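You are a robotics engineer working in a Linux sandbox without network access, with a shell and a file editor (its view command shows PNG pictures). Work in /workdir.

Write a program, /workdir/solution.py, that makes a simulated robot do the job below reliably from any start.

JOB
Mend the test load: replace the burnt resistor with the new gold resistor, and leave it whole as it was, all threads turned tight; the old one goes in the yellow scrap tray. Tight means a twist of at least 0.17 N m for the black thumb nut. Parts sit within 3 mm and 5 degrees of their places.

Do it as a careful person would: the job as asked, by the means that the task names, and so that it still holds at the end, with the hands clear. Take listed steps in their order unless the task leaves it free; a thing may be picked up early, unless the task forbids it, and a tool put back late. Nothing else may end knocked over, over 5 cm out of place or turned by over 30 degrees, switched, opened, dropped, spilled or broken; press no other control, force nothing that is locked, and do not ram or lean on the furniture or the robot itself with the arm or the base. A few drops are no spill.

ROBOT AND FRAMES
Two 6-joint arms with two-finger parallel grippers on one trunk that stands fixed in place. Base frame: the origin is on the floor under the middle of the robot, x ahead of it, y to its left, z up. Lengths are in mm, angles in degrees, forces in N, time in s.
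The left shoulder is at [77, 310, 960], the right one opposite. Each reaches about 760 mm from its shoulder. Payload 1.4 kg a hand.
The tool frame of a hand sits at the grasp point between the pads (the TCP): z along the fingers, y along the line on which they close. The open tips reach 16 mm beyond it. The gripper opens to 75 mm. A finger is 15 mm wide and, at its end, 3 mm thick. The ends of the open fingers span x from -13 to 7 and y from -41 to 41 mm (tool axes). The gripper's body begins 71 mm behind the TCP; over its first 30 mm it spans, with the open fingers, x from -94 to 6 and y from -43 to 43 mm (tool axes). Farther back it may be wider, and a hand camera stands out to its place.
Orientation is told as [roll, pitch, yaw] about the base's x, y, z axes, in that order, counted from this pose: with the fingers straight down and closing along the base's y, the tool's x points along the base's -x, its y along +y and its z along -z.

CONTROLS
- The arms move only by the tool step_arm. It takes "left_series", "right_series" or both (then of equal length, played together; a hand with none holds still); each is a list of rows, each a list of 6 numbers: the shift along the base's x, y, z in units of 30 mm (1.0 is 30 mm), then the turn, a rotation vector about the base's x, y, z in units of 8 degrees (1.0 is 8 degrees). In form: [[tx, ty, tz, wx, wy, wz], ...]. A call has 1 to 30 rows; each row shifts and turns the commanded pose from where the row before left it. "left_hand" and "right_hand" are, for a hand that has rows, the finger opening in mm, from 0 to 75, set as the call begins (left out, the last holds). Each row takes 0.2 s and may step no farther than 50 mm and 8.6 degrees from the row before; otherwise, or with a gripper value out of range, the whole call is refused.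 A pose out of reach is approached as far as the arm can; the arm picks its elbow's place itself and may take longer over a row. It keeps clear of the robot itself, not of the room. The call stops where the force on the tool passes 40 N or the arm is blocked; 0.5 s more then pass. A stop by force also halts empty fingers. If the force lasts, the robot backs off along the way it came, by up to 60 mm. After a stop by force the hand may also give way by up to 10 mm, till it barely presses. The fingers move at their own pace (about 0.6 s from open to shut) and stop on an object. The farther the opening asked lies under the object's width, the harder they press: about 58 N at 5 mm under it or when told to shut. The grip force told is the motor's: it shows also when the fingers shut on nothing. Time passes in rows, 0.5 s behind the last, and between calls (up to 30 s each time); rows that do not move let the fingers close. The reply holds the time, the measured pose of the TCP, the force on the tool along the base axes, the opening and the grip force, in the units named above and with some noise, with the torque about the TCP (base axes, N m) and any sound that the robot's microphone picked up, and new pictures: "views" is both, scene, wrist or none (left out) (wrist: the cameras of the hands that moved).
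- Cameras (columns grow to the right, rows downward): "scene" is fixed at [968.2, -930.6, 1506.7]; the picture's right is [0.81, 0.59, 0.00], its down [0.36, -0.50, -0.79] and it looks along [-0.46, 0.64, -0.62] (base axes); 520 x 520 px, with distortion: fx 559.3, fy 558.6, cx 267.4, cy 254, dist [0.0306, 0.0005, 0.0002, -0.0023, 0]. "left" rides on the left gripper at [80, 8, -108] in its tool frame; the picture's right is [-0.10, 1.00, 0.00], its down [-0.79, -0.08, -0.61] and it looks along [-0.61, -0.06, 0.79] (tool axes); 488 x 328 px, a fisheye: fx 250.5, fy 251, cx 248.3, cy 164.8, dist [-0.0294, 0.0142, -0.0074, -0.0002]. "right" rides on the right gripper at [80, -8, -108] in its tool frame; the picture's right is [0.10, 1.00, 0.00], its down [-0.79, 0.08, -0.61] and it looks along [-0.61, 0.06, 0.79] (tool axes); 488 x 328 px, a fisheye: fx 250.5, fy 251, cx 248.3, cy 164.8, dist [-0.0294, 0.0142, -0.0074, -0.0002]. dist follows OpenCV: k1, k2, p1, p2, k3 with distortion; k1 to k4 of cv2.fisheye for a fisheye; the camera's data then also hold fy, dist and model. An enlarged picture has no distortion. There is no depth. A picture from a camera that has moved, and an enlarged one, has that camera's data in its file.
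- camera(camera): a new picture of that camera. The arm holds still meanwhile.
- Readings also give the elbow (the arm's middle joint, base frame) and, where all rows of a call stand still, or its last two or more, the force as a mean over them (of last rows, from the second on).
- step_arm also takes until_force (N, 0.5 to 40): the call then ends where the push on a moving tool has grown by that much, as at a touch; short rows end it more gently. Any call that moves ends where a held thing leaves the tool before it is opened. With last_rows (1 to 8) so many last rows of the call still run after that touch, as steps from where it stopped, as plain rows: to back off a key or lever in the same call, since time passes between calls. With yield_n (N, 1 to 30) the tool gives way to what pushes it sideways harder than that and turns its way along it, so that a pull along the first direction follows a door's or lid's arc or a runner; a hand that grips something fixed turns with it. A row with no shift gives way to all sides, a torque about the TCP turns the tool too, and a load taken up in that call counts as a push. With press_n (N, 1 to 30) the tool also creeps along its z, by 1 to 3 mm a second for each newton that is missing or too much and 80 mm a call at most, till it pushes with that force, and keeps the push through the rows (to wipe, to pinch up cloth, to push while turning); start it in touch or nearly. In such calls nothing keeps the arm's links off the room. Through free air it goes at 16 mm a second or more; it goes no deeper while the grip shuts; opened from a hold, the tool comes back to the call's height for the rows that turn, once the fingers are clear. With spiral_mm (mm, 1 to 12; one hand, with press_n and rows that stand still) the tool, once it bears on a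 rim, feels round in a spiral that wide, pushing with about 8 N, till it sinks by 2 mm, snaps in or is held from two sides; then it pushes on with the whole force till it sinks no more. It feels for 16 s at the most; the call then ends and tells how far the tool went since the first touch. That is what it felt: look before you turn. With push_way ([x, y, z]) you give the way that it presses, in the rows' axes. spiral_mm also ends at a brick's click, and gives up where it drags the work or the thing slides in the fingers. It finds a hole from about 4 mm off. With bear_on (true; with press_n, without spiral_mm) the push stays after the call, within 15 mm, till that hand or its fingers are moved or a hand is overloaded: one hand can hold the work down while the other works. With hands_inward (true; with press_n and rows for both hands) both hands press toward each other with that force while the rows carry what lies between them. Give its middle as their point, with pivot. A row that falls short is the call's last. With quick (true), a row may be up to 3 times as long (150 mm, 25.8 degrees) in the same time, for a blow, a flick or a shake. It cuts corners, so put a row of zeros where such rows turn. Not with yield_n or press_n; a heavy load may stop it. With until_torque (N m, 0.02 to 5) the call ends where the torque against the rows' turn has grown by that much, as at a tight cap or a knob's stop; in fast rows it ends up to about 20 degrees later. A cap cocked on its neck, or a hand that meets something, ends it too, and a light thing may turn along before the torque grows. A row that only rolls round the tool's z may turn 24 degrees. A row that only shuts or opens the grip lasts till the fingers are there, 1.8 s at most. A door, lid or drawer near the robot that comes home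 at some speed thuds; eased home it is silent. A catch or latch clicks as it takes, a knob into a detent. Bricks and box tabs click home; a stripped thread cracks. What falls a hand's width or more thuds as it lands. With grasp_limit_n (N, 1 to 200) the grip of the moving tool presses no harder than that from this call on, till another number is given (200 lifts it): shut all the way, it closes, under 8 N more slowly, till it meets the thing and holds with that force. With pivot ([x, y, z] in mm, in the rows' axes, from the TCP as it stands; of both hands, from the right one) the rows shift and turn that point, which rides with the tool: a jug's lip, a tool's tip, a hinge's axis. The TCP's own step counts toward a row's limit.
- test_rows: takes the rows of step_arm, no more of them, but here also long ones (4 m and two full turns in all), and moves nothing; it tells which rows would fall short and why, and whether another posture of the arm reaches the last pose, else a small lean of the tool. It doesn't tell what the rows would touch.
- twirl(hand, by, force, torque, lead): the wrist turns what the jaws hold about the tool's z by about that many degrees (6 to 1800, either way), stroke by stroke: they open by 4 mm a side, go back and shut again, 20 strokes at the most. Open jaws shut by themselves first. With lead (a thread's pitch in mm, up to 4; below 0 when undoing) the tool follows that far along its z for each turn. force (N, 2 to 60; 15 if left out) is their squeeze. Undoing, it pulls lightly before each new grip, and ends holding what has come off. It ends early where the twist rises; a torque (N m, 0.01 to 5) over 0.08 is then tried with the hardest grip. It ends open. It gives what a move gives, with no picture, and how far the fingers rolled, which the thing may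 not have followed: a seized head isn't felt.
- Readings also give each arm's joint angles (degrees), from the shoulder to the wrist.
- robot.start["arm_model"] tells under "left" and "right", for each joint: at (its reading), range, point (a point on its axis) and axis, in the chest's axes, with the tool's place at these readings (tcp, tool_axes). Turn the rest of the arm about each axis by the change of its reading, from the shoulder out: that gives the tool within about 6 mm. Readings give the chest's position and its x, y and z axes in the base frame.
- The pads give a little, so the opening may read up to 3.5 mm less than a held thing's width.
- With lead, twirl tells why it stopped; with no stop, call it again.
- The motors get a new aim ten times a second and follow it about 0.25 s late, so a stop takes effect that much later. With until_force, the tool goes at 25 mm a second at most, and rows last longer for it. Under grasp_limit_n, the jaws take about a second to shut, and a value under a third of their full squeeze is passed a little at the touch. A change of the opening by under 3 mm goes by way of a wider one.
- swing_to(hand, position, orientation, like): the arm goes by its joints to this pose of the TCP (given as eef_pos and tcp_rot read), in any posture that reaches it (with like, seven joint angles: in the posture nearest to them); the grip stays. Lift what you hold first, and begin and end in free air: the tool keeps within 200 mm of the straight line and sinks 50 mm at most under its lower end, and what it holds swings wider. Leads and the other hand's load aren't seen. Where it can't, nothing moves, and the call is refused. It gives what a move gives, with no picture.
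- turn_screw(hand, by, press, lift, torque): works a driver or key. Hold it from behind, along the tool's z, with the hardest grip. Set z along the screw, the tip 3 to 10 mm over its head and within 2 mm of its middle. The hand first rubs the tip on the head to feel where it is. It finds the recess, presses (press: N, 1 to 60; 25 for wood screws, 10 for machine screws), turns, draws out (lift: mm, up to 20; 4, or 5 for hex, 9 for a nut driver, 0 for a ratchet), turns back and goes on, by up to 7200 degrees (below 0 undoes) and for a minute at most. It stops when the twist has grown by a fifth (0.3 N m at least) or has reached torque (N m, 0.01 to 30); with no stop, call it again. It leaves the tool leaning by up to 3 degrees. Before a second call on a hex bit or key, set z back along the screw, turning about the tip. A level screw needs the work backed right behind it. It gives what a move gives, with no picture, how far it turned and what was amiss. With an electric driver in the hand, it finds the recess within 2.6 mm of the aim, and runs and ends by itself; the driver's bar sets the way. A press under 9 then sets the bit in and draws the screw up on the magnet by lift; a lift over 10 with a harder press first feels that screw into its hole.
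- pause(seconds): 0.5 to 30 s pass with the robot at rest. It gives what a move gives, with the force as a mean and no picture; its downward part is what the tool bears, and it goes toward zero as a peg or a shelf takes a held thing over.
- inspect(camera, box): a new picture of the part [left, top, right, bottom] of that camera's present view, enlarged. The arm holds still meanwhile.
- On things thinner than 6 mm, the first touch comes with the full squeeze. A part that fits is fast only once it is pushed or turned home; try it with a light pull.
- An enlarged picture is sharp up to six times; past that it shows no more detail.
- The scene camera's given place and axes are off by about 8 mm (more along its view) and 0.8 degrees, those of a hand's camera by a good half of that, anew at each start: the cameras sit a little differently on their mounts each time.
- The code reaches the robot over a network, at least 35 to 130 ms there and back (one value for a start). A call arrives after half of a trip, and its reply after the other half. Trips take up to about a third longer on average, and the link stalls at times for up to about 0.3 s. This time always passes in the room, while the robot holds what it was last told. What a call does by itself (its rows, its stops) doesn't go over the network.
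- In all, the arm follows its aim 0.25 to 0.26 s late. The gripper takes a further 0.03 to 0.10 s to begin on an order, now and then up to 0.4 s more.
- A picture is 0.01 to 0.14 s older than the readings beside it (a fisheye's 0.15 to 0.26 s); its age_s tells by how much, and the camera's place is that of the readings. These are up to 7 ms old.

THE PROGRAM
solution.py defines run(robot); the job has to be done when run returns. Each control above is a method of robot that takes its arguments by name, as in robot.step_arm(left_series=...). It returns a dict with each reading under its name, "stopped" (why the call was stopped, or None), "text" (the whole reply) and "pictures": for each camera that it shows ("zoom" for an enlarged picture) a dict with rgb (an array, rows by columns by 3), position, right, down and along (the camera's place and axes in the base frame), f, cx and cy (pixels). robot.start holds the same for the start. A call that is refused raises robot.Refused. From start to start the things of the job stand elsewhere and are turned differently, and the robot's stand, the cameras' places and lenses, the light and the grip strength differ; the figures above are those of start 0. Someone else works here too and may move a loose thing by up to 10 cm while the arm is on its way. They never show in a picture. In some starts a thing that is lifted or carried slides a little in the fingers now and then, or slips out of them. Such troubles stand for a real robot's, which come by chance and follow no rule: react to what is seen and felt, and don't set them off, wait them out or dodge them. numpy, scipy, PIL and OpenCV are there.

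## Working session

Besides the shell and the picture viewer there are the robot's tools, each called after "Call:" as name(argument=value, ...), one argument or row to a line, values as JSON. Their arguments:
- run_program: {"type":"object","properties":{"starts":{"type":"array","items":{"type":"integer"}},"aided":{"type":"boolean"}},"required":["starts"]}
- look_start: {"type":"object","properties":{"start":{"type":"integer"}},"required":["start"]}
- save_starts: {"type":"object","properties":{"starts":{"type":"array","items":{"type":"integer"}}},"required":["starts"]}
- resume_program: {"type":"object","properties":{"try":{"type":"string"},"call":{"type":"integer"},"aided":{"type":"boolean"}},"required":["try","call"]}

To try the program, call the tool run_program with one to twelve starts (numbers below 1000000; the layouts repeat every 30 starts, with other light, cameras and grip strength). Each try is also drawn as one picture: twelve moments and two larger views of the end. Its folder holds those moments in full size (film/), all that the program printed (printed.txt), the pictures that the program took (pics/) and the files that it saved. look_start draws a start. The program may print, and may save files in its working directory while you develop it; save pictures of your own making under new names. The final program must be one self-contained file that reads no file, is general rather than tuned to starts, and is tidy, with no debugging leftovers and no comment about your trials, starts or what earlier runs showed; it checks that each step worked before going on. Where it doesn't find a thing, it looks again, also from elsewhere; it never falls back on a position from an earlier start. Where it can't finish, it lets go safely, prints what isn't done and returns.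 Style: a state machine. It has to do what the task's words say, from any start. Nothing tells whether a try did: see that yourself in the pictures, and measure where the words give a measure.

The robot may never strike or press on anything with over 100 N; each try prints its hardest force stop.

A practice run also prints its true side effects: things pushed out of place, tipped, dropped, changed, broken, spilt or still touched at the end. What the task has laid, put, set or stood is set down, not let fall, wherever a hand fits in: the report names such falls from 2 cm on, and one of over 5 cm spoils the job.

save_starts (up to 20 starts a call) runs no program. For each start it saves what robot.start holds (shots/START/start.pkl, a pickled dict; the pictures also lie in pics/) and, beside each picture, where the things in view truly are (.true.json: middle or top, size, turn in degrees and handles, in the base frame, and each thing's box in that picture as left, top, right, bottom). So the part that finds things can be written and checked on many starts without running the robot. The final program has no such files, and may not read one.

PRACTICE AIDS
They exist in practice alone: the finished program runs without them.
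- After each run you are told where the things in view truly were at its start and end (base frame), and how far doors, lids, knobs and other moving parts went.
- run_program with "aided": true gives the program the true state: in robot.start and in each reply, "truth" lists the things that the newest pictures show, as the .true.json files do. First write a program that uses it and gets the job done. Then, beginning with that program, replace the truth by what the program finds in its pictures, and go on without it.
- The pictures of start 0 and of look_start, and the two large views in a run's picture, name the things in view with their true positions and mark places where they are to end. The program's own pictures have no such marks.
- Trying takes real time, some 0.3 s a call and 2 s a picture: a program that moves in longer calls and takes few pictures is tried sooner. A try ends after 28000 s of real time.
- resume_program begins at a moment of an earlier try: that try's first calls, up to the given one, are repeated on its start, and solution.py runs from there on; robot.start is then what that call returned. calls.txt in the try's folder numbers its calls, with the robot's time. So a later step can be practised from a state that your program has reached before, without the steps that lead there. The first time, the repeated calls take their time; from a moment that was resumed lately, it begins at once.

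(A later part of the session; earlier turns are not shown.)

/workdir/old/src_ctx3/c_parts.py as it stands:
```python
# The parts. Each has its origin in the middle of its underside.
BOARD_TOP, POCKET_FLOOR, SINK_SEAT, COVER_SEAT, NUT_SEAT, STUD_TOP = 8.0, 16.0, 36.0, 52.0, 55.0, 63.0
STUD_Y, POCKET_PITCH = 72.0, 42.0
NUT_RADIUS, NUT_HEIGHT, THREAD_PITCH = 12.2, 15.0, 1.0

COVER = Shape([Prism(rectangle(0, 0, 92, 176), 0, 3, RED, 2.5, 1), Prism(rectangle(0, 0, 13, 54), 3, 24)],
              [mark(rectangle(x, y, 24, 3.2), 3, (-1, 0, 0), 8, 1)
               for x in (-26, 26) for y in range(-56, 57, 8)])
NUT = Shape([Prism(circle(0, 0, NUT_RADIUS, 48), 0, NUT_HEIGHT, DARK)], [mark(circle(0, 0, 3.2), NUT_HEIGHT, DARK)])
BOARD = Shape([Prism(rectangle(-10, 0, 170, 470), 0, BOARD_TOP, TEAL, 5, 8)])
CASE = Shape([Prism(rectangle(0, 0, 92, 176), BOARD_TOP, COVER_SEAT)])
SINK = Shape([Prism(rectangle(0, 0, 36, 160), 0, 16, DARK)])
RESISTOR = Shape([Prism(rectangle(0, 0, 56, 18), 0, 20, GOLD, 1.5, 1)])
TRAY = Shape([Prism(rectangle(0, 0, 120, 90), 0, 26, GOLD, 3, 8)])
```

```bash
cd /workdir && L=runs/012_start2/log.txt; awk -F'[][ ]' '$2>=294 && $2<=366' $L | cut -c1-180 | grep -v "\.feel\|STATE begin"; awk -F'[][ ]' '$2>=236 && $2<=272' runs/012_start10/log.txt | cut -c1-180
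```

```text
[294 510.2]    let_go.go at [   5.  -182.9   63.5] [-60.  38.   0.] err [ 1.3 -0.8  1.9 -0.5 -0.4  0.1] F [ 0.3  0.6 -1.9] M [-0.05 -0.02 -0.02] w 31.9 0.0
[294 510.2] STATE scrap | put the burnt resistor in the scrap tray tries 0.5
[295 511.8]    travel.go at [ -31.4 -139.2  104. ] [-54.  24.   0.] err [-1.7 -1.7  0.9 -0.2 -0.4 -0.1] F [-3.7  6.8 -1.5] M [-0.03 -0.03 -0.03] w 31.9 0.0
[296 511.8]   fit BURNT [   2.41 -182.05   14.37] [ -0.94  -1.79 -59.75] d [-0.14 -0.07  1.33] sup 0.95 114
[297 513.1]    travel.go at [ -29.5 -133.3   95.9] [-54.  24.   0.] err [ 0.5  0.3 -1.3  0.2 -0.1 -0. ] F [ 3.8 -5.8  0.4] M [ 0.04 -0.02  0.03] w 31.9 0.1
[298 513.1]   fit TRAY_OUTLINE [   4.6  -177.38    6.89] [ 1.16 -0.13  0.46] d [ 2.14  0.64 -0.35] sup 0.75 103
[298 513.1] STATE finish | put the burnt resistor in the scrap tray tries 0.5
[298 513.1] TRUTH [('black hea', [411.0, 466.0, 808.0], 0.0, 0), ('red vente', [359.0, 336.0, 812.0], -90.0, 0), ('gold resi', [410.0, 42.0, 826.0], -90.0, 0), ('gold resi', [365.0
[298 513.1] STATE put_in | fit the new resistor tries 0.25
[299 516.5]    travel.go at [-97.3 189.2 100.5] [-24.   8.  -0.] err [-1.1  0.1  0.6 -0.2  0.3  0.1] F [ 2.3 -1.4  0.3] M [0.03 0.02 0.06] w 31.9 0.1
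[300 516.5]   fit BLOCK [-40.83 165.06   2.03] [-0.46  0.24  9.38] d [ 5.2  -1.59 -7.88] sup 0.65 85
[300 516.5]   fit RESISTOR [-43.28 167.18   7.24] [   0.65   -0.89 -170.36] d [-2.46  2.12  5.21] sup 0.97 139
[301 518.5]    travel.go at [-99.7 241.1 192.3] [0. 8. 0.] err [ 0.2  1.   2.3  0.4 -0.2  0.2] F [ 3.8 -0.6  2.1] M [-0.05  0.07 -0.04] w 0.3 34.6
[302 518.5] STATE plan_hold | fit the new resistor tries 0.25
[302 518.5] STATE approach | fit the new resistor tries 0.25
[303 522.8]    travel.go at [-39.9 165.8  69. ] [-81.  22.   1.] err [ 3.4 -1.4  0.1 -0.3 -0.6  0. ] F [-2.2 -1.1  1.2] M [0.05 0.02 0.02] w 71.9 0.1
[304 522.8]   fit BLOCK [-42.73 164.88   4.47] [  -0.24   -0.09 -170.5 ] d [ 0.63 -2.39 -2.77] sup 0.5 94
[304 522.8]   fit RESISTOR [-43.05 166.25   6.24] [  -0.27   -1.89 -170.59] d [-0.32  1.37  1.77] sup 0.5 137
[305 524.5]    approach.go at [-46.6 166.8  37.1] [-80.  21.  -1.] err [-3.4  0.3 -2.7  0.4  1.  -0.2] F [-0.6  1.2  1.3] M [-0.03  0.06  0.  ] w 71.9 0.0
[306 524.5]   fit BLOCK [-43.59 164.4    6.41] [  -0.05   -0.03 -170.72] d [-0.55 -2.08  0.17] sup 0.5 94
[306 524.5]   fit RESISTOR [-43.55 164.52   6.58] [  -0.09   -2.18 -170.88] d [0.04 0.12 0.17] sup 0.52 137
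[306 524.5] STATE grasp | fit the new resistor tries 0.25
[307 525.7]    grasp.go at [-44.1 164.3  37.5] [-81.  22.  -0.] err [-0.5 -0.5  0.3 -0.1  0.1  0. ] F [ 3.  -0.3 -1.5] M [0.05 0.04 0.  ] w 71.9 0.0
[311 531.0]    shut at [-44.2 166.6  17.6] [-80.  22.  -0.] err  F [1.  0.1 3.4] M [0.01 0.12 0.  ] w 55.5 32.5
[311 531.0] STATE lift | fit the new resistor tries 0.25
[315 535.5]    lift.go at [-40.9 169.4  39.7] [-80.  22.  -0.] err [2.1 1.7 0.7 0.1 0.1 0.2] F [ 0.8 -1.1 -1.5] M [0.04 0.01 0.04] w 55.5 33.2
[315 535.5] STATE carry | fit the new resistor tries 0.25
[316 535.5]   fit RESISTOR [-41.92 170.98  30.38] [  -0.76    6.92 -169.89] d [-1.58  3.49  1.67] sup 0.74 102
[317 541.3]    travel.go at [ 29.8 147.   47.8] [70. 27.  0.] err [-0.4 -0.2  0.3  0.3  0.3 -0.1] F [-6.2  2.6 -0.8] M [ 0.   -0.03 -0.05] w 55.5 32.8
[317 541.3] STATE set_down | fit the new resistor tries 0.25
[318 541.3]   fit RESISTOR [ 28.94 144.79  39.54] [ -2.6    0.91 -20.  ] d [-0.57 -1.14  1.22] sup 0.87 118
[319 542.6]    set_down.go at [ 30.7 146.7  41. ] [70. 29.  0.] err [-0.1 -1.5 -0.9 -0.   0.2 -0.2] F [-0.4  0.5  0.6] M [ 0.02  0.08 -0.02] w 55.5 33.1
[325 548.7] STATE let_go | fit the new resistor tries 0.25
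[326 549.5]    let_go.relax at [ 30.1 148.8  18.7] [70. 30. -0.] err [-0.2  0.2  1.2  0.1 -0.  -0. ] F [ 1.1 -0.2  1.3] M [-0.05  0.07  0.  ] w 55.5 33.0
[327 550.7]    open at [ 30.1 148.7  18.7] [70. 30. -0.] err  F [0.7 1.7 0.8] M [ 0.   -0.01  0.01] w 72.0 0.1
[328 552.3]    let_go.go at [ 30.6 149.7  49.5] [70. 30. -0.] err [ 0.5  1.   0.8 -0.  -0.   0.1] F [-0.2 -0.8 -2.2] M [-0.04  0.02  0.01] w 72.0 0.0
[328 552.3] STATE put_in | fit the new resistor tries 0.5
[329 556.8]    travel.go at [-22.5 166.1  99.8] [-23.   8.  -0.] err [-1.  -1.4 -0.  -0.4  0.  -0.2] F [ 0.8 -0.2  0. ] M [ 0.01 -0.01  0.05] w 72.0 0.0
[330 556.8]   fit BLOCK [ 29.56 146.99  10.24] [  0.66   1.2  -20.65] d [0.22 0.34 0.42] sup 0.49 69
[330 556.8]   fit RESISTOR [ 29.66 146.25   9.58] [  0.67   1.99 -20.6 ] d [ 0.09 -0.74 -0.65] sup 0.81 159
[330 556.8] STATE approach | fit the new resistor tries 0.5
[331 558.6]    travel.go at [ 29.6 145.9  74.8] [-20.  22.   0.] err [-0.4 -0.2 -0.9  0.1  0.1  0.4] F [-3.9  2.3  0.3] M [-0.04  0.   -0.04] w 32.5 0.0
[332 558.6]   fit BLOCK [ 33.95 145.1    2.85] [  0.47  -0.49 -20.31] d [ 3.98 -0.98 -6.73] sup 0.86 104
[332 558.6]   fit RESISTOR [ 32.1  146.39   6.77] [  2.    -0.94 -20.06] d [-1.85  1.3   3.92] sup 0.89 150
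[333 560.5]    approach.go at [ 31.7 147.3  40.1] [-20.  22.   0.] err [-0.2  1.2 -0.3  0.1  0.2  0.1] F [-2.1  0.6  0.9] M [ 0.01  0.04 -0.02] w 32.5 0.2
[334 560.5]   fit BLOCK [ 34.87 147.03   4.99] [  0.2   -0.83 -20.14] d [ 2.98  0.95 -1.77] sup 0.81 100
[334 560.5]   fit RESISTOR [ 30.76 148.63   9.81] [ -0.3    1.95 -20.46] d [-4.1   1.6   4.82] sup 0.81 151
[334 560.5] STATE grasp | fit the new resistor tries 0.5
[335 561.8]    grasp.go at [ 32.1 148.2  40.7] [-20.  22.  -0.] err [ 1.  -0.3  0.6 -0.3 -0.  -0.1] F [ 2.7 -2.1 -0.8] M [0.02 0.02 0.07] w 32.5 0.0
[339 567.2]    shut at [ 30.  147.8  25. ] [-21.  22.  -0.] err  F [-0.7  0.6  0.9] M [ 0.   -0.02  0.01] w 17.3 33.1
[339 567.2] STATE lift | fit the new resistor tries 0.5
[343 571.7]    lift.go at [ 30.2 149.2  45.8] [-20.  22.  -0.] err [0.3 0.7 1.  0.  0.1 0.1] F [-0.2  0.  -2. ] M [ 0.01 -0.06  0.01] w 17.3 32.9
[343 571.7] STATE carry | fit the new resistor tries 0.5
[344 571.7]   fit RESISTOR [ 32.6  148.38  30.7 ] [  0.17   0.97 -20.45] d [ 1.36 -1.64  0.02] sup 0.76 88
[345 575.2]    travel.go at [-3.8 -0.4 55.2] [-0. 23.  0.] err [-1.6 -0.5 -1.3  0.4 -0.3 -0.1] F [0.4 0.9 1.7] M [ 0.02  0.04 -0.06] w 17.3 33.5
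[345 575.2] STATE insert | fit the new resistor tries 0.5
[346 575.2]   fit case12 [ 1.05  2.01 -0.71] [-0.02  0.08  0.35] d [ 1.05  2.01 -0.71] sup 0.94 461
[347 575.2]   fit RESISTOR [-2.62 -2.49 41.31] [-0.9   0.17 -2.15] d [ 0.03 -0.1   0.68] sup 0.74 84
[348 577.0]    align.go at [ 1.6 -0.5 47.5] [ 2. 24.  1.] err [ 3.3 -1.   1.4 -0.4 -0.1  0.2] F [-3.3  2.4 -0.5] M [-0.01 -0.01 -0.05] w 17.3 33.5
[349 577.0]   fit case12 [0.46 0.09 0.63] [-0.01 -0.07  0.02] d [0.46 0.09 0.63] sup 0.93 456
[350 577.0]   fit RESISTOR [ 2.98 -0.26 32.42] [-0.05  0.12  1.6 ] d [0.07 1.   0.45] sup 0.71 89
[351 578.9]    align.go at [-4.9  0.2 37.7] [-1. 23.  1.] err [-3.7  0.3 -1.9  0.3  0.4 -0.6] F [ 3.4 -3.7 -0.5] M [0.04 0.06 0.  ] w 17.3 34.0
[352 578.9]   fit case12 [-1.47 -2.    0.82] [-0.07 -0.05 -0.36] d [-1.47 -2.    0.82] sup 0.94 456
[353 578.9]   fit RESISTOR [-1.9   2.24 22.31] [ 0.5   0.39 -0.29] d [ 0.48 -0.04 -0.14] sup 0.71 91
[354 580.6]    align.go at [-0.5  1.1 40.6] [ 1. 24.  0.] err [ 0.9  1.1  0.7 -0.1 -0.   0.4] F [-0.9  0.2 -2.8] M [0.03 0.   0.01] w 17.3 33.4
[355 580.6]   fit case12 [ 1.32  1.2  -0.02] [-0.01  0.01  0.27] d [ 1.32  1.2  -0.02] sup 0.92 451
[356 580.6]   fit RESISTOR [-0.09 -0.19 26.18] [-0.19  0.03  0.13] d [ 0.34 -0.07  0.24] sup 0.71 90
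[361 586.2] SOUND snap
[363 588.2] STATE press_home | fit the new resistor tries 0.5
[236 427.6]    set_down.feel at [-24.1 131.9  23. ] [ 0. 22. -0.] err [ 0.2 -0.3 -0.7 -0.1 -0.1 -0.1] F [-0.5 -0.5  1. ] M [0.01 0.02 0.  ] w 35.9 40.0
[237 428.7]    set_down.feel at [-24.9 132.1  19.5] [ 0. 22. -0.] err [-0.6 -0.  -1.3 -0.1 -0.2  0.1] F [-0.3  0.3 -0.2] M [-0.02  0.02 -0.04] w 35.9 40.9
[238 429.7]    set_down.feel at [-23.1 131.9  19.7] [ 0. 23.  0.] err [ 1.2 -0.2  1.2 -0.  -0.3  0.1] F [-1.3  0.3  0.1] M [0.02 0.05 0.01] w 35.9 41.2
[239 430.8]    set_down.feel at [-23.5 131.8  18.1] [ 0. 23. -0.] err [ 0.7 -0.3  1.8 -0.1 -0.4  0. ] F [-0.4 -1.3 13.7] M [0.23 0.27 0.13] w 35.9 40.1
[240 431.8]    set_down.feel at [-23.3 132.8  17.4] [ 0. 23. -0.] err [ 0.9  0.7  3.4 -0.2 -0.6  0.1] F [-6.6 -1.3 18.1] M [ 0.31 -0.16  0.15] w 35.9 40.4
[240 431.8] STATE let_go | take out the heat sink tries 0.25
[241 432.6]    let_go.relax at [-23.2 132.3  18.9] [ 0. 23. -0.] err [ 0.1 -0.5  1.5 -0.1 -0.3 -0. ] F [ 3.3 -1.8  1.8] M [ 0.02  0.33 -0.01] w 35.9 40.3
[242 433.9]    open at [-23.2 131.   18.5] [ 0. 24. -1.] err  F [ 1.6 -1.3  1.4] M [0.07 0.08 0.02] w 53.7 0.1
[243 435.5]    let_go.go at [-21.1 131.6  51.6] [ 1. 24. -1.] err [ 2.   0.6  2.9 -0.3 -0.6  0.2] F [ 0.9  0.6 -2.3] M [-0.02 -0.04  0.01] w 53.7 0.1
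[243 435.5] STATE begin | take out the heat sink tries 0.25
[243 435.5] STATE take_out | take out the heat sink tries 0.5
[244 437.4]    travel.go at [-76.9 138.9 100.6] [-11.   8.  -0.] err [-0.2 -3.2  0.3 -0.1 -0.2 -0.2] F [ 2.2  1.  -1. ] M [ 0.   -0.04  0.05] w 53.7 0.0
[245 437.4]   fit SINK [-22.56 130.35  12.39] [-2.3  -1.23 89.87] d [ 0.13 -1.74  2.16] sup 0.67 211
[245 437.4] STATE finish | take out the heat sink tries 0.5
[245 437.4] TRUTH [('black hea', [338.0, 232.0, 816.0], 0.0, 0), ('red vente', [366.0, 449.0, 812.0], -90.0, 0), ('gold resi', [360.0, 142.0, 826.0], -90.0, 0), ('gold resi', [288.
[245 437.4] STATE begin | read the labels tries 0
[245 437.4] STATE read_labels | read the labels tries 0.25
[246 439.7]    travel.go at [-46.3   0.8 110.2] [-0.  8.  0.] err [-1.2  0.8  0.2  0.1  0.2 -0. ] F [-1.8  1.3 -0.3] M [-0.02  0.02 -0.04] w 0.1 13.4
[247 439.7]   fit case12 [-1.25 -1.    0.36] [ 0.19 -0.14 -0.01] d [-1.25 -1.    0.36] sup 0.96 482
[247 439.7] STATE finish | read the labels tries 0.25
[247 439.7] TRUTH [('black hea', [338.0, 232.0, 816.0], 0.0, 0), ('red vente', [366.0, 449.0, 812.0], -90.0, 0), ('gold resi', [360.0, 142.0, 826.0], -90.0, 0), ('gold resi', [288.
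[247 439.7] STATE begin | put the burnt resistor in the scrap tray tries 0
[247 439.7] STATE scrap | put the burnt resistor in the scrap tray tries 0.25
[248 442.0]    travel.go at [-46.1  30.7 104.7] [-31.   8.  -0.] err [ 0.9  2.3 -1.3 -0.4 -0.2  0.1] F [ 3.  -1.7  0.3] M [0.04 0.   0.  ] w 0.1 13.8
[249 442.0]   fit case12 [0.62 0.28 0.22] [-0.19  0.02  0.06] d [0.62 0.28 0.22] sup 0.98 413
[249 442.0] STATE plan_hold | put the burnt resistor in the scrap tray tries 0.25
[249 442.0] STATE approach | put the burnt resistor in the scrap tray tries 0.25
[250 444.8]    travel.go at [ 0.8 -1.3 82.8] [-0. 22.  0.] err [ 0.7 -1.3  0.6  0.1 -0.3 -0.2] F [0.2 0.4 1.7] M [ 0.03  0.1  -0.05] w 32.2 0.1
[251 444.8]   fit case12 [-0.23 -1.56 -0.1 ] [ 0.21 -0.32 -0.22] d [-0.23 -1.56 -0.1 ] sup 0.96 500
[252 446.9]    approach.go at [-2.7  1.4 47.4] [ 0. 22. -0.] err [-2.7  1.4 -2.3 -0.1  0.2  0.2] F [ 0.8 -0.4  1.6] M [-0.01  0.03 -0.06] w 32.2 0.0
[253 446.9]   fit case12 [-0.88  0.4  -0.3 ] [0.01 0.23 0.  ] d [-0.88  0.4  -0.3 ] sup 0.95 460
[253 446.9] STATE grasp | put the burnt resistor in the scrap tray tries 0.25
[254 448.3]    grasp.go at [ 1.5  1.2 48.5] [-0. 22.  0.] err [1.5 1.1 0.9 0.4 0.2 0. ] F [-3.6  1.6  0.4] M [-0.02 -0.03  0.03] w 32.2 0.1
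[255 449.4]    grasp.feel at [-1.  -2.  42.5] [-0. 22. -0.] err [-1.  -2.  -0.6 -0.   0.1 -0.1] F [-0.2  0.5  1.8] M [ 0.03  0.03 -0.01] w 32.2 0.0
[256 450.4]    grasp.feel at [-0.3  1.4 35.8] [-0. 22.  0.] err [-0.3  1.4 -1.8  0.1 -0.1  0. ] F [-0.3 -0.4  1.2] M [0.01 0.06 0.  ] w 32.2 0.1
[257 451.5]    grasp.feel at [-1.9 -1.4 30.2] [-0. 22.  0.] err [-1.9 -1.4 -1.9  0.1  0.3 -0.1] F [0.5 1.3 2. ] M [ 0.   -0.01 -0.06] w 32.2 0.0
[258 453.5]    shut at [-2.3  0.3 28.6] [-0. 21.  0.] err  F [-2.9  2.5  0.5] M [-0.03 -0.03 -0.01] w 22.1 40.6
[258 453.5] PRINT Could not put the burnt resistor in the scrap tray: the fingers do not hold the burnt resistor
[258 453.5] STATE recover | put the burnt resistor in the scrap tray tries 1.25
[259 454.4]    recover.relax at [-2.3  0.6 28.4] [-0. 21.  0.] err [-0.   0.3 -0.2  0.2 -0.  -0. ] F [-3.1  3.3  1.9] M [-0.02 -0.05  0.05] w 22.1 40.8
[260 455.2]    recover.relax at [-2.3  0.5 28.4] [-0. 21.  0.] err [ 0.  -0.1 -0.   0.   0.   0. ] F [-2.6  3.3  2.4] M [-0.07 -0.01  0.02] w 22.1 40.6
[261 456.4]    open at [-2.6  0.5 27.7] [-0. 21.  0.] err  F [-2.3  1.9 -0.2] M [-0.02  0.02 -0.02] w 36.2 0.0
[262 458.5]    recover.go at [-0.8 -0.6 78.4] [-0. 21.  0.] err [ 1.7 -1.   0.7 -0.1 -0.1  0.1] F [-0.2  0.8 -2.2] M [-0.03 -0.03  0.  ] w 36.2 0.1
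[262 458.5] STATE begin | put the burnt resistor in the scrap tray tries 1.25
[262 458.5] STATE scrap | put the burnt resistor in the scrap tray tries 1.5
[263 460.8]    travel.go at [-47.8  27.3 105.2] [-31.   8.  -0.] err [-0.7 -1.4 -0.6 -0.1  0.1 -0.3] F [ 0.   0.9 -2.1] M [ 0.01 -0.04  0.02] w 36.2 0.1
[264 460.8]   fit case12 [-0.19 -0.76  0.51] [-0.2   0.15 -0.11] d [-0.19 -0.76  0.51] sup 0.97 407
[264 460.8] STATE plan_hold | put the burnt resistor in the scrap tray tries 1.5
[264 460.8] STATE approach | put the burnt resistor in the scrap tray tries 1.5
[265 463.5]    travel.go at [ 0.7  1.1 83.2] [ 0. 22.  0.] err [ 0.7  0.8  1.3 -0.1  0.   0.3] F [-1.9  3.3 -0.2] M [-0.01  0.05 -0.02] w 32.1 0.0
[266 463.5]   fit case12 [ 0.67  0.64 -0.4 ] [ 0.19 -0.23  0.13] d [ 0.67  0.64 -0.4 ] sup 0.96 497
[267 465.5]    approach.go at [-2.3  1.2 48.3] [-0. 22.  0.] err [-2.3  1.  -1.1  0.   0.1 -0. ] F [0.7 1.5 1.8] M [-0.01  0.09 -0.02] w 32.1 0.1
[268 465.5]   fit case12 [-0.43  0.04 -0.06] [ 0.02  0.07 -0.04] d [-0.43  0.04 -0.06] sup 0.95 462
[268 465.5] STATE grasp | put the burnt resistor in the scrap tray tries 1.5
[269 466.9]    grasp.go at [ 1.4  0.5 48.5] [-0. 22.  0.] err [1.5 0.3 0.1 0.1 0.2 0.1] F [-2.7  2.2  0.3] M [-0.03 -0.02  0.01] w 32.1 0.1
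[270 468.0]    grasp.feel at [-1.8 -0.  41.6] [-0. 22.  1.] err [-1.8 -0.2 -1.3  0.3 -0.2 -0.2] F [ 2.1 -0.2  0.2] M [ 0.    0.04 -0.02] w 32.1 0.1
[271 469.3]    grasp.feel at [-1.   0.8 36.7] [-0. 22.  0.] err [-1.   0.6 -0.8  0.   0.2 -0.1] F [ 1.  -1.3  0.9] M [0.03 0.01 0.  ] w 32.1 0.1
[272 470.3]    grasp.feel at [-0.6 -0.8 30.8] [-0. 22.  0.] err [-0.7 -1.  -1.2 -0.  -0.3 -0.3] F [0.5 0.7 1.4] M [ 0.02  0.02 -0.04] w 32.1 0.1
```

```bash
cd /workdir; ls; ls src dev runs; wc -l src/*.py
```

```text
dev
old
pics
runs
shots
solution.py
src
start0
tab.py
tmp
dev:
an10.py
an11.py
an12.py
an13.py
an14.py
an15.py
an16.py
an17.py
an18.py
an19.py
an2.py
an20.py
an21.py
an22.py
an23.py
an24.py
an25.py
an26.py
an27.py
an6.py
an7.py
an8.py
an9.py
dbg.py
e1.py
e2.py
e3.py
e4.py
e5.py
e6.py
extra.py
lib.py
mk.sh
mock.py
mont.py
pf.py
plot.py
s1.py
sh.py
vlib.py
xlib.py

runs:
003_start1
004_start0
005_start2
006_start2
007_start2
008_start2
009_start1
009_start10
009_start13
009_start5
010_start14
010_start28
010_start4
011_start14
011_start28
011_start4
012_start10
012_start14
012_start2
012_start6

src:
a_geom.py
b_shapes.py
c_parts.py
d_view.py
e_chain.py
f_arm.py
g_bench.py
h_swing.py
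i_job.py
   87 src/a_geom.py
  128 src/b_shapes.py
   52 src/c_parts.py
  163 src/d_view.py
  146 src/e_chain.py
  140 src/f_arm.py
  381 src/g_bench.py
   79 src/h_swing.py
  426 src/i_job.py
 1602 total
```

```bash
cd /workdir; cat src/a_geom.py src/b_shapes.py src/c_parts.py
```

```text
"""Mends the test load with the left arm, guided by the camera on its hand.

Lengths are in mm and angles in degrees; poses are 4 x 4 matrices. The work frame has its
origin on the table under the middle of the case, x away from the robot and z up.
"""
from collections import namedtuple
from contextlib import suppress
from functools import cache
from itertools import combinations, product

import cv2
import numpy as np
from numpy.linalg import inv as inverse
from scipy.spatial import ConvexHull


class Setback(Exception):
    """A step did not work; it may be tried again."""


# ------------------------------------------------------------------ poses

UP = np.array([0.0, 0.0, 1.0])
FINGERS_DOWN = np.diag([-1.0, 1.0, -1.0])


def rot(vector):
    return cv2.Rodrigues(np.radians(np.asarray(vector, float)))[0]


def rotvec(matrix):
    return np.degrees(cv2.Rodrigues(np.ascontiguousarray(matrix[:3, :3]))[0].ravel())


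def pose(position=(0, 0, 0), rotation=np.eye(3)):
    result = np.eye(4)
    result[:3, :3], result[:3, 3] = rotation, position
    return result


def flat(x, y, z, yaw=0.0):
    return pose([x, y, z], rot([0, 0, yaw]))


def apply(p, points):
    return np.asarray(points, float) @ p[:3, :3].T + p[:3, 3]


def about(point, vector):
    """The turn by a rotation vector about a point."""
    turn = rot(vector)
    return pose(point - turn @ point, turn)


def raised(p, height):
    return pose(height * UP) @ p


def difference(a, b):
    """The shift and the rotation vector that lead from pose a to pose b."""
    return np.concatenate([b[:3, 3] - a[:3, 3], rotvec(b[:3, :3] @ a[:3, :3].T)])


def moved(p, step):
    return pose(p[:3, 3] + step[:3], rot(step[3:]) @ p[:3, :3])


def heading(p):
    return np.degrees(np.arctan2(p[1, 0], p[0, 0]))


def tilt(p):
    return np.degrees(np.arccos(np.clip(p[2, 2], -1, 1)))


def wrap(angle, period=360.0):
    return (angle + period / 2) % period - period / 2


def length(vector):
    return float(np.linalg.norm(vector))


def unit(vector):
    return vector / length(vector)


# ------------------------------------------------------------------ shapes

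# A tint weighs red, green, blue and the least of the three so that a thing stands out from what surrounds it.
RED, GOLD, SOOTY = (1, -.5, -.5, 0), (.5, .5, -1, 0), (0, -.5, -.5, 0)
LIGHT, DARK, GREY = (.33, .33, .33, 0), (-.33, -.33, -.33, 0), (0, 0, 0, 1)


def edge(a, b, outward, tint, step=3.0, trim=0.0):
    """Samples of an edge, as rows of point, direction, outward direction and tint."""
    a, b = np.asarray(a, float), np.asarray(b, float)
    size = length(b - a)
    way = (b - a) / size
    count = max(1, round((size - 2 * trim) / step))
    along = trim + (np.arange(count) + .5) / count * (size - 2 * trim)
    return np.c_[a + along[:, None] * way, np.tile(np.r_[way, outward, tint], (count, 1))]


def mirrored(samples, signs=((1, 1), (1, -1), (-1, 1), (-1, -1))):
    """Edge samples with their mirror images in x and y."""
    return np.vstack([samples * np.r_[[x, y, 1] * 3, 1, 1, 1, 1] for x, y in signs])


def rectangle(x, y, size_x, size_y):
    return np.array([[1, 1], [-1, 1], [-1, -1], [1, -1]]) * [size_x / 2, size_y / 2] + [x, y]


def circle(x, y, radius, sides=24):
    angles = np.arange(sides) * 2 * np.pi / sides
    return np.c_[x + radius * np.cos(angles), y + radius * np.sin(angles)]


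def mark(outline, z, tint, step=3.0, trim=0.0):
    """The edge of a flat patch that has more of the tint than what lies around it."""
    return np.vstack([edge([*a, z], [*b, z], [b[1] - a[1], a[0] - b[0], 0] / np.hypot(*(b - a)), tint, step, trim)
                      for a, b in zip(outline, np.roll(outline, -1, 0))])


class Solid:
    """A convex body."""

    def __init__(self, corners):
        self.corners = np.asarray(corners, float)
        self.planes = np.unique(ConvexHull(self.corners).equations.round(6), axis=0)

    def hides(self, eye, points, grow):
        """Tells for each point whether this body lies between it and the eye."""
        outside = self.planes[:, :3] @ eye + self.planes[:, 3] - grow
        rate = (points - eye) @ self.planes[:, :3].T
        crossing = -outside / np.where(np.abs(rate) < 1e-9, 1e-9, rate)
        enters = np.where(rate <= -1e-9, crossing, 0).max(1)
        leaves = np.where(rate > -1e-9, crossing, 1).min(1)
        return np.maximum(enters, 0) < np.minimum(leaves, 1)

    def gaps(self, points):
        return (points @ self.planes[:, :3].T + self.planes[:, 3]).max(1)

    def contour(self, eye):
        return []


class Prism(Solid):
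    """An upright prism; with a tint, its contour is looked for in the pictures."""

    def __init__(self, outline, low, high, tint=None, step=2.0, trim=0.0):
        count = len(outline)
        super().__init__(np.c_[np.vstack([outline, outline]), np.repeat([low, high], count)])
        self.edges = []
        if tint is None:
            return
        sides = np.roll(outline, -1, 0) - outline
        normals = np.c_[sides[:, 1], -sides[:, 0], np.zeros(count)] / np.hypot(*sides.T)[:, None]
        for i in range(count):
            a, b = outline[i], outline[(i + 1) % count]
            for start, end, other in (([*a, high], [*b, high], UP), ([*a, low], [*b, low], -UP),
                                      ([*a, low], [*a, high], normals[i - 1])):
                samples = edge(start, end, normals[i] + other, tint, step, trim)
                self.edges.append((np.array(start), normals[i], other, samples))

    def contour(self, eye):
        return [samples for point, one, other, samples in self.edges
                if ((eye - point) @ one > 0) != ((eye - point) @ other > 0)]


class Shape:
    """A thing made of convex bodies, with marks on it. Creases are marks that show from their outer side only."""

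    def __init__(self, solids, marks=(), creases=()):
        self.solids, self.marks, self.creases = solids, list(marks), creases
        self.corners = np.vstack([np.zeros((0, 3))] + ([s.corners for s in solids] or [m[:, :3] for m in marks]))

    def hides(self, eye, points, grow):
        return np.any([np.zeros(len(points), bool)] + [solid.hides(eye, points, grow) for solid in self.solids], 0)

    def gaps(self, points):
        return np.min([solid.gaps(points) for solid in self.solids], 0)

    def edges(self, eye, with_marks=True):
        contours = [samples for solid in self.solids for samples in solid.contour(eye)]
        creases = [rows[((eye - rows[:, :3]) * rows[:, 6:9]).sum(1) > 0] for rows in self.creases]
        rows = np.vstack(contours + (self.marks + creases if with_marks or not contours else []))
        return rows[~self.hides(eye, rows[:, :3], -0.15)]

    @cache
    def probes(self, step=6.0):
        """Points spread over the bodies."""
        return np.vstack([np.linspace(a, b, int(length(b - a) / step) + 2) for solid in self.solids
                          for a, b in combinations(solid.corners[::len(solid.corners) // 16 + 1], 2)])


def finger_solids(width):
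    """The fingers at this opening, in the tool frame."""
    sections = ((16, -6, 2.5), (-15, -28, 6.5), (-71, -70, 24))
    return [Solid([[x, side * (width / 2 + y), z] for z, back, thick in pair for x in (6, back) for y in (0, thick)])
            for side in (-1, 1) for pair in (sections[:2], sections[1:])]


def fingertip_shape(width):
    """The edges that the camera sees of the fingers' ends, in the tool frame."""
    lines = (((5.5, 1.1, 16), (5.5, 2.0, 16), (1, 0, 1), .15), ((6, 2.56, 13), (6, 5.21, -2), (0, 1, 0), 1.5),
             ((3, -.28, 16), (-4, -.28, 16), (0, -1, 0), 1.4), ((-8, -.32, 13), (-16, -.68, 1.5), (0, -1, 0), 2.8))
    half = np.array([0, width / 2, 0])
    return Shape([], [mirrored(edge(a + half, b + half, out, (.3, -.65, -.65, 0), step), ((1, 1), (1, -1)))
                      for a, b, out, step in lines])


GRIPPER_BODY = Prism(rectangle(-44, 0, 100, 120), -200, -71)
CAMERA_BODY = Prism(rectangle(80, 0, 50, 60), -140, -90)

# The parts. Each has its origin in the middle of its underside.
BOARD_TOP, SOCKET_FLOOR, SOCKET_RIM, SINK_SEAT, COVER_SEAT, NUT_SEAT, STUD_TOP = 8.0, 16.0, 21.2, 36.0, 52.0, 55.0, 63.0
STUD_Y, SOCKET_YS, THREAD_PITCH, THREAD_LENGTH, TRAY_FLOOR = 72.0, (-42.0, 0.0, 42.0), 1.0, 6.0, 4.0
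FIN_XS = np.linspace(-17, 17, 7)


def case_shape(gold_ys):
    """The open case, in the work frame, with gold resistors in these sockets."""
    solids = [Prism(rectangle(0, 0, 91.6, 175.6), BOARD_TOP, SOCKET_FLOOR - 1)]
    for side in (-1, 1):
        solids += [Prism(rectangle(0, side * 86.1, 91.8, 3.7), BOARD_TOP, COVER_SEAT),
                   Prism(rectangle(side * 44.05, 0, 3.7, 170), BOARD_TOP, 31.8),
                   Prism(circle(0, side * STUD_Y, 3, 8), BOARD_TOP, STUD_TOP)]
    lines = (((0, 87.95, 52.15), (44, 87.95, 52.15), (0, 1, 0), GREY, 3),
             ((0, 84.25, 52.15), (44, 84.25, 52.15), (0, -1, 0), GREY, 4),
             ((45.9, 85, 52.15), (45.9, 87.2, 52.15), (1, 0, 0), GREY, .7),
             ((45.9, 0, 31.8), (45.9, 82, 31.8), (1, 0, 0), GREY, 4),
             ((42.2, 0, 31.8), (42.2, 82, 31.8), (-1, 0, 0), GREY, 5),
             ((46, 0, 9.65), (46, 66, 9.65), (1, 0, -1), RED, 5),
             ((0, 88, 9.65), (26, 88, 9.65), (0, 1, -1), RED, 4))
    solids += [Prism(rectangle(0, y, 60, 22.6), BOARD_TOP, SOCKET_RIM + .8) for y in SOCKET_YS]
    solids += [Prism(rectangle(0, y, 55.8, 17.75), SOCKET_FLOOR, SINK_SEAT, GOLD, 1.5, 1) for y in gold_ys]
    return Shape(solids, [mirrored(edge(*line)) for line in lines] + [label_mark(y, SOCKET_FLOOR) for y in gold_ys])


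def label_mark(y, z):
    return mark(rectangle(0, y, 50, 14.05), z + 20.5, LIGHT, 2.5, 1)


BOARD = Shape([Prism(rectangle(-10, 0, 170, 470), 0, BOARD_TOP)])
BRACKETS = Shape([Prism(rectangle(0, 0, 106, 190), BOARD_TOP, 20)])
STUD = Shape([Prism(circle(0, 0, 3), 0.5, 7, GREY, 1)])
COVER = Shape([Prism(rectangle(0, 0, 92, 176), 0, 3, RED, 2.5, 1), Prism(rectangle(0, 0, 13, 54), 3, 24)],
              [mark(rectangle(x, y, 24, 3.2), 3, (-1, 0, 0, 0), 8, 1) for x in (-26, 26) for y in range(-56, 57, 8)])
NUT = Shape([Prism(circle(0, 0, 12.2, 48), 0, 15, DARK)], [mark(circle(0, 0, 3.2), 15, DARK)])
SINK = Shape([Prism(rectangle(0, 0, 36, 160), 0, 4, DARK, 3, 1), Prism(rectangle(0, 0, 35.8, 120), 4, 15.8)],
             [edge((x + side, -58, 16), (x + side, 58, 16), (side, 0, 0), GREY, 12)
              for x in FIN_XS for side in (-1, 1) if abs(x + side) < 17]
             + [edge((x - .6, side * 60, 16), (x + .6, side * 60, 16), (0, side, 0), GREY, .6)
                for x in FIN_XS for side in (-1, 1)],
             [edge((-17, side * 80, 4), (17, side * 80, 4), (0, side, 0), GREY, 2) for side in (-1, 1)]
             + [edge((x - .6, side * 60, 4), (x + .6, side * 60, 4), (0, side, 0), DARK, .6)
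                for x in FIN_XS for side in (-1, 1)]
             + [mark(circle(0, side * STUD_Y, 4)[::-1], 4, GREY) for side in (-1, 1)])
BLOCK = Shape([Prism(rectangle(0, 0, 56, 19), .5, 19.5, GOLD, 1.5, 1)])
RESISTOR = Shape([Prism(rectangle(0, 0, 55.8, 17.75), 0, 20, GOLD, 1.5, 1)], [label_mark(0, 0)])
BURNT = Shape([Prism(rectangle(0, 0, 56, 18), 0, 20, SOOTY, 1.5, 1)])
TRAY_OUTLINE = Shape([Prism(rectangle(0, 0, 120, 90), 0, 26, GOLD, 3, 7)])
TRAY = Shape([Prism(rectangle(0, side * 42.5, 120, 5), 0, 26) for side in (-1, 1)]
             + [Prism(rectangle(side * 57.5, 0, 5, 90), 0, 26) for side in (-1, 1)])
```

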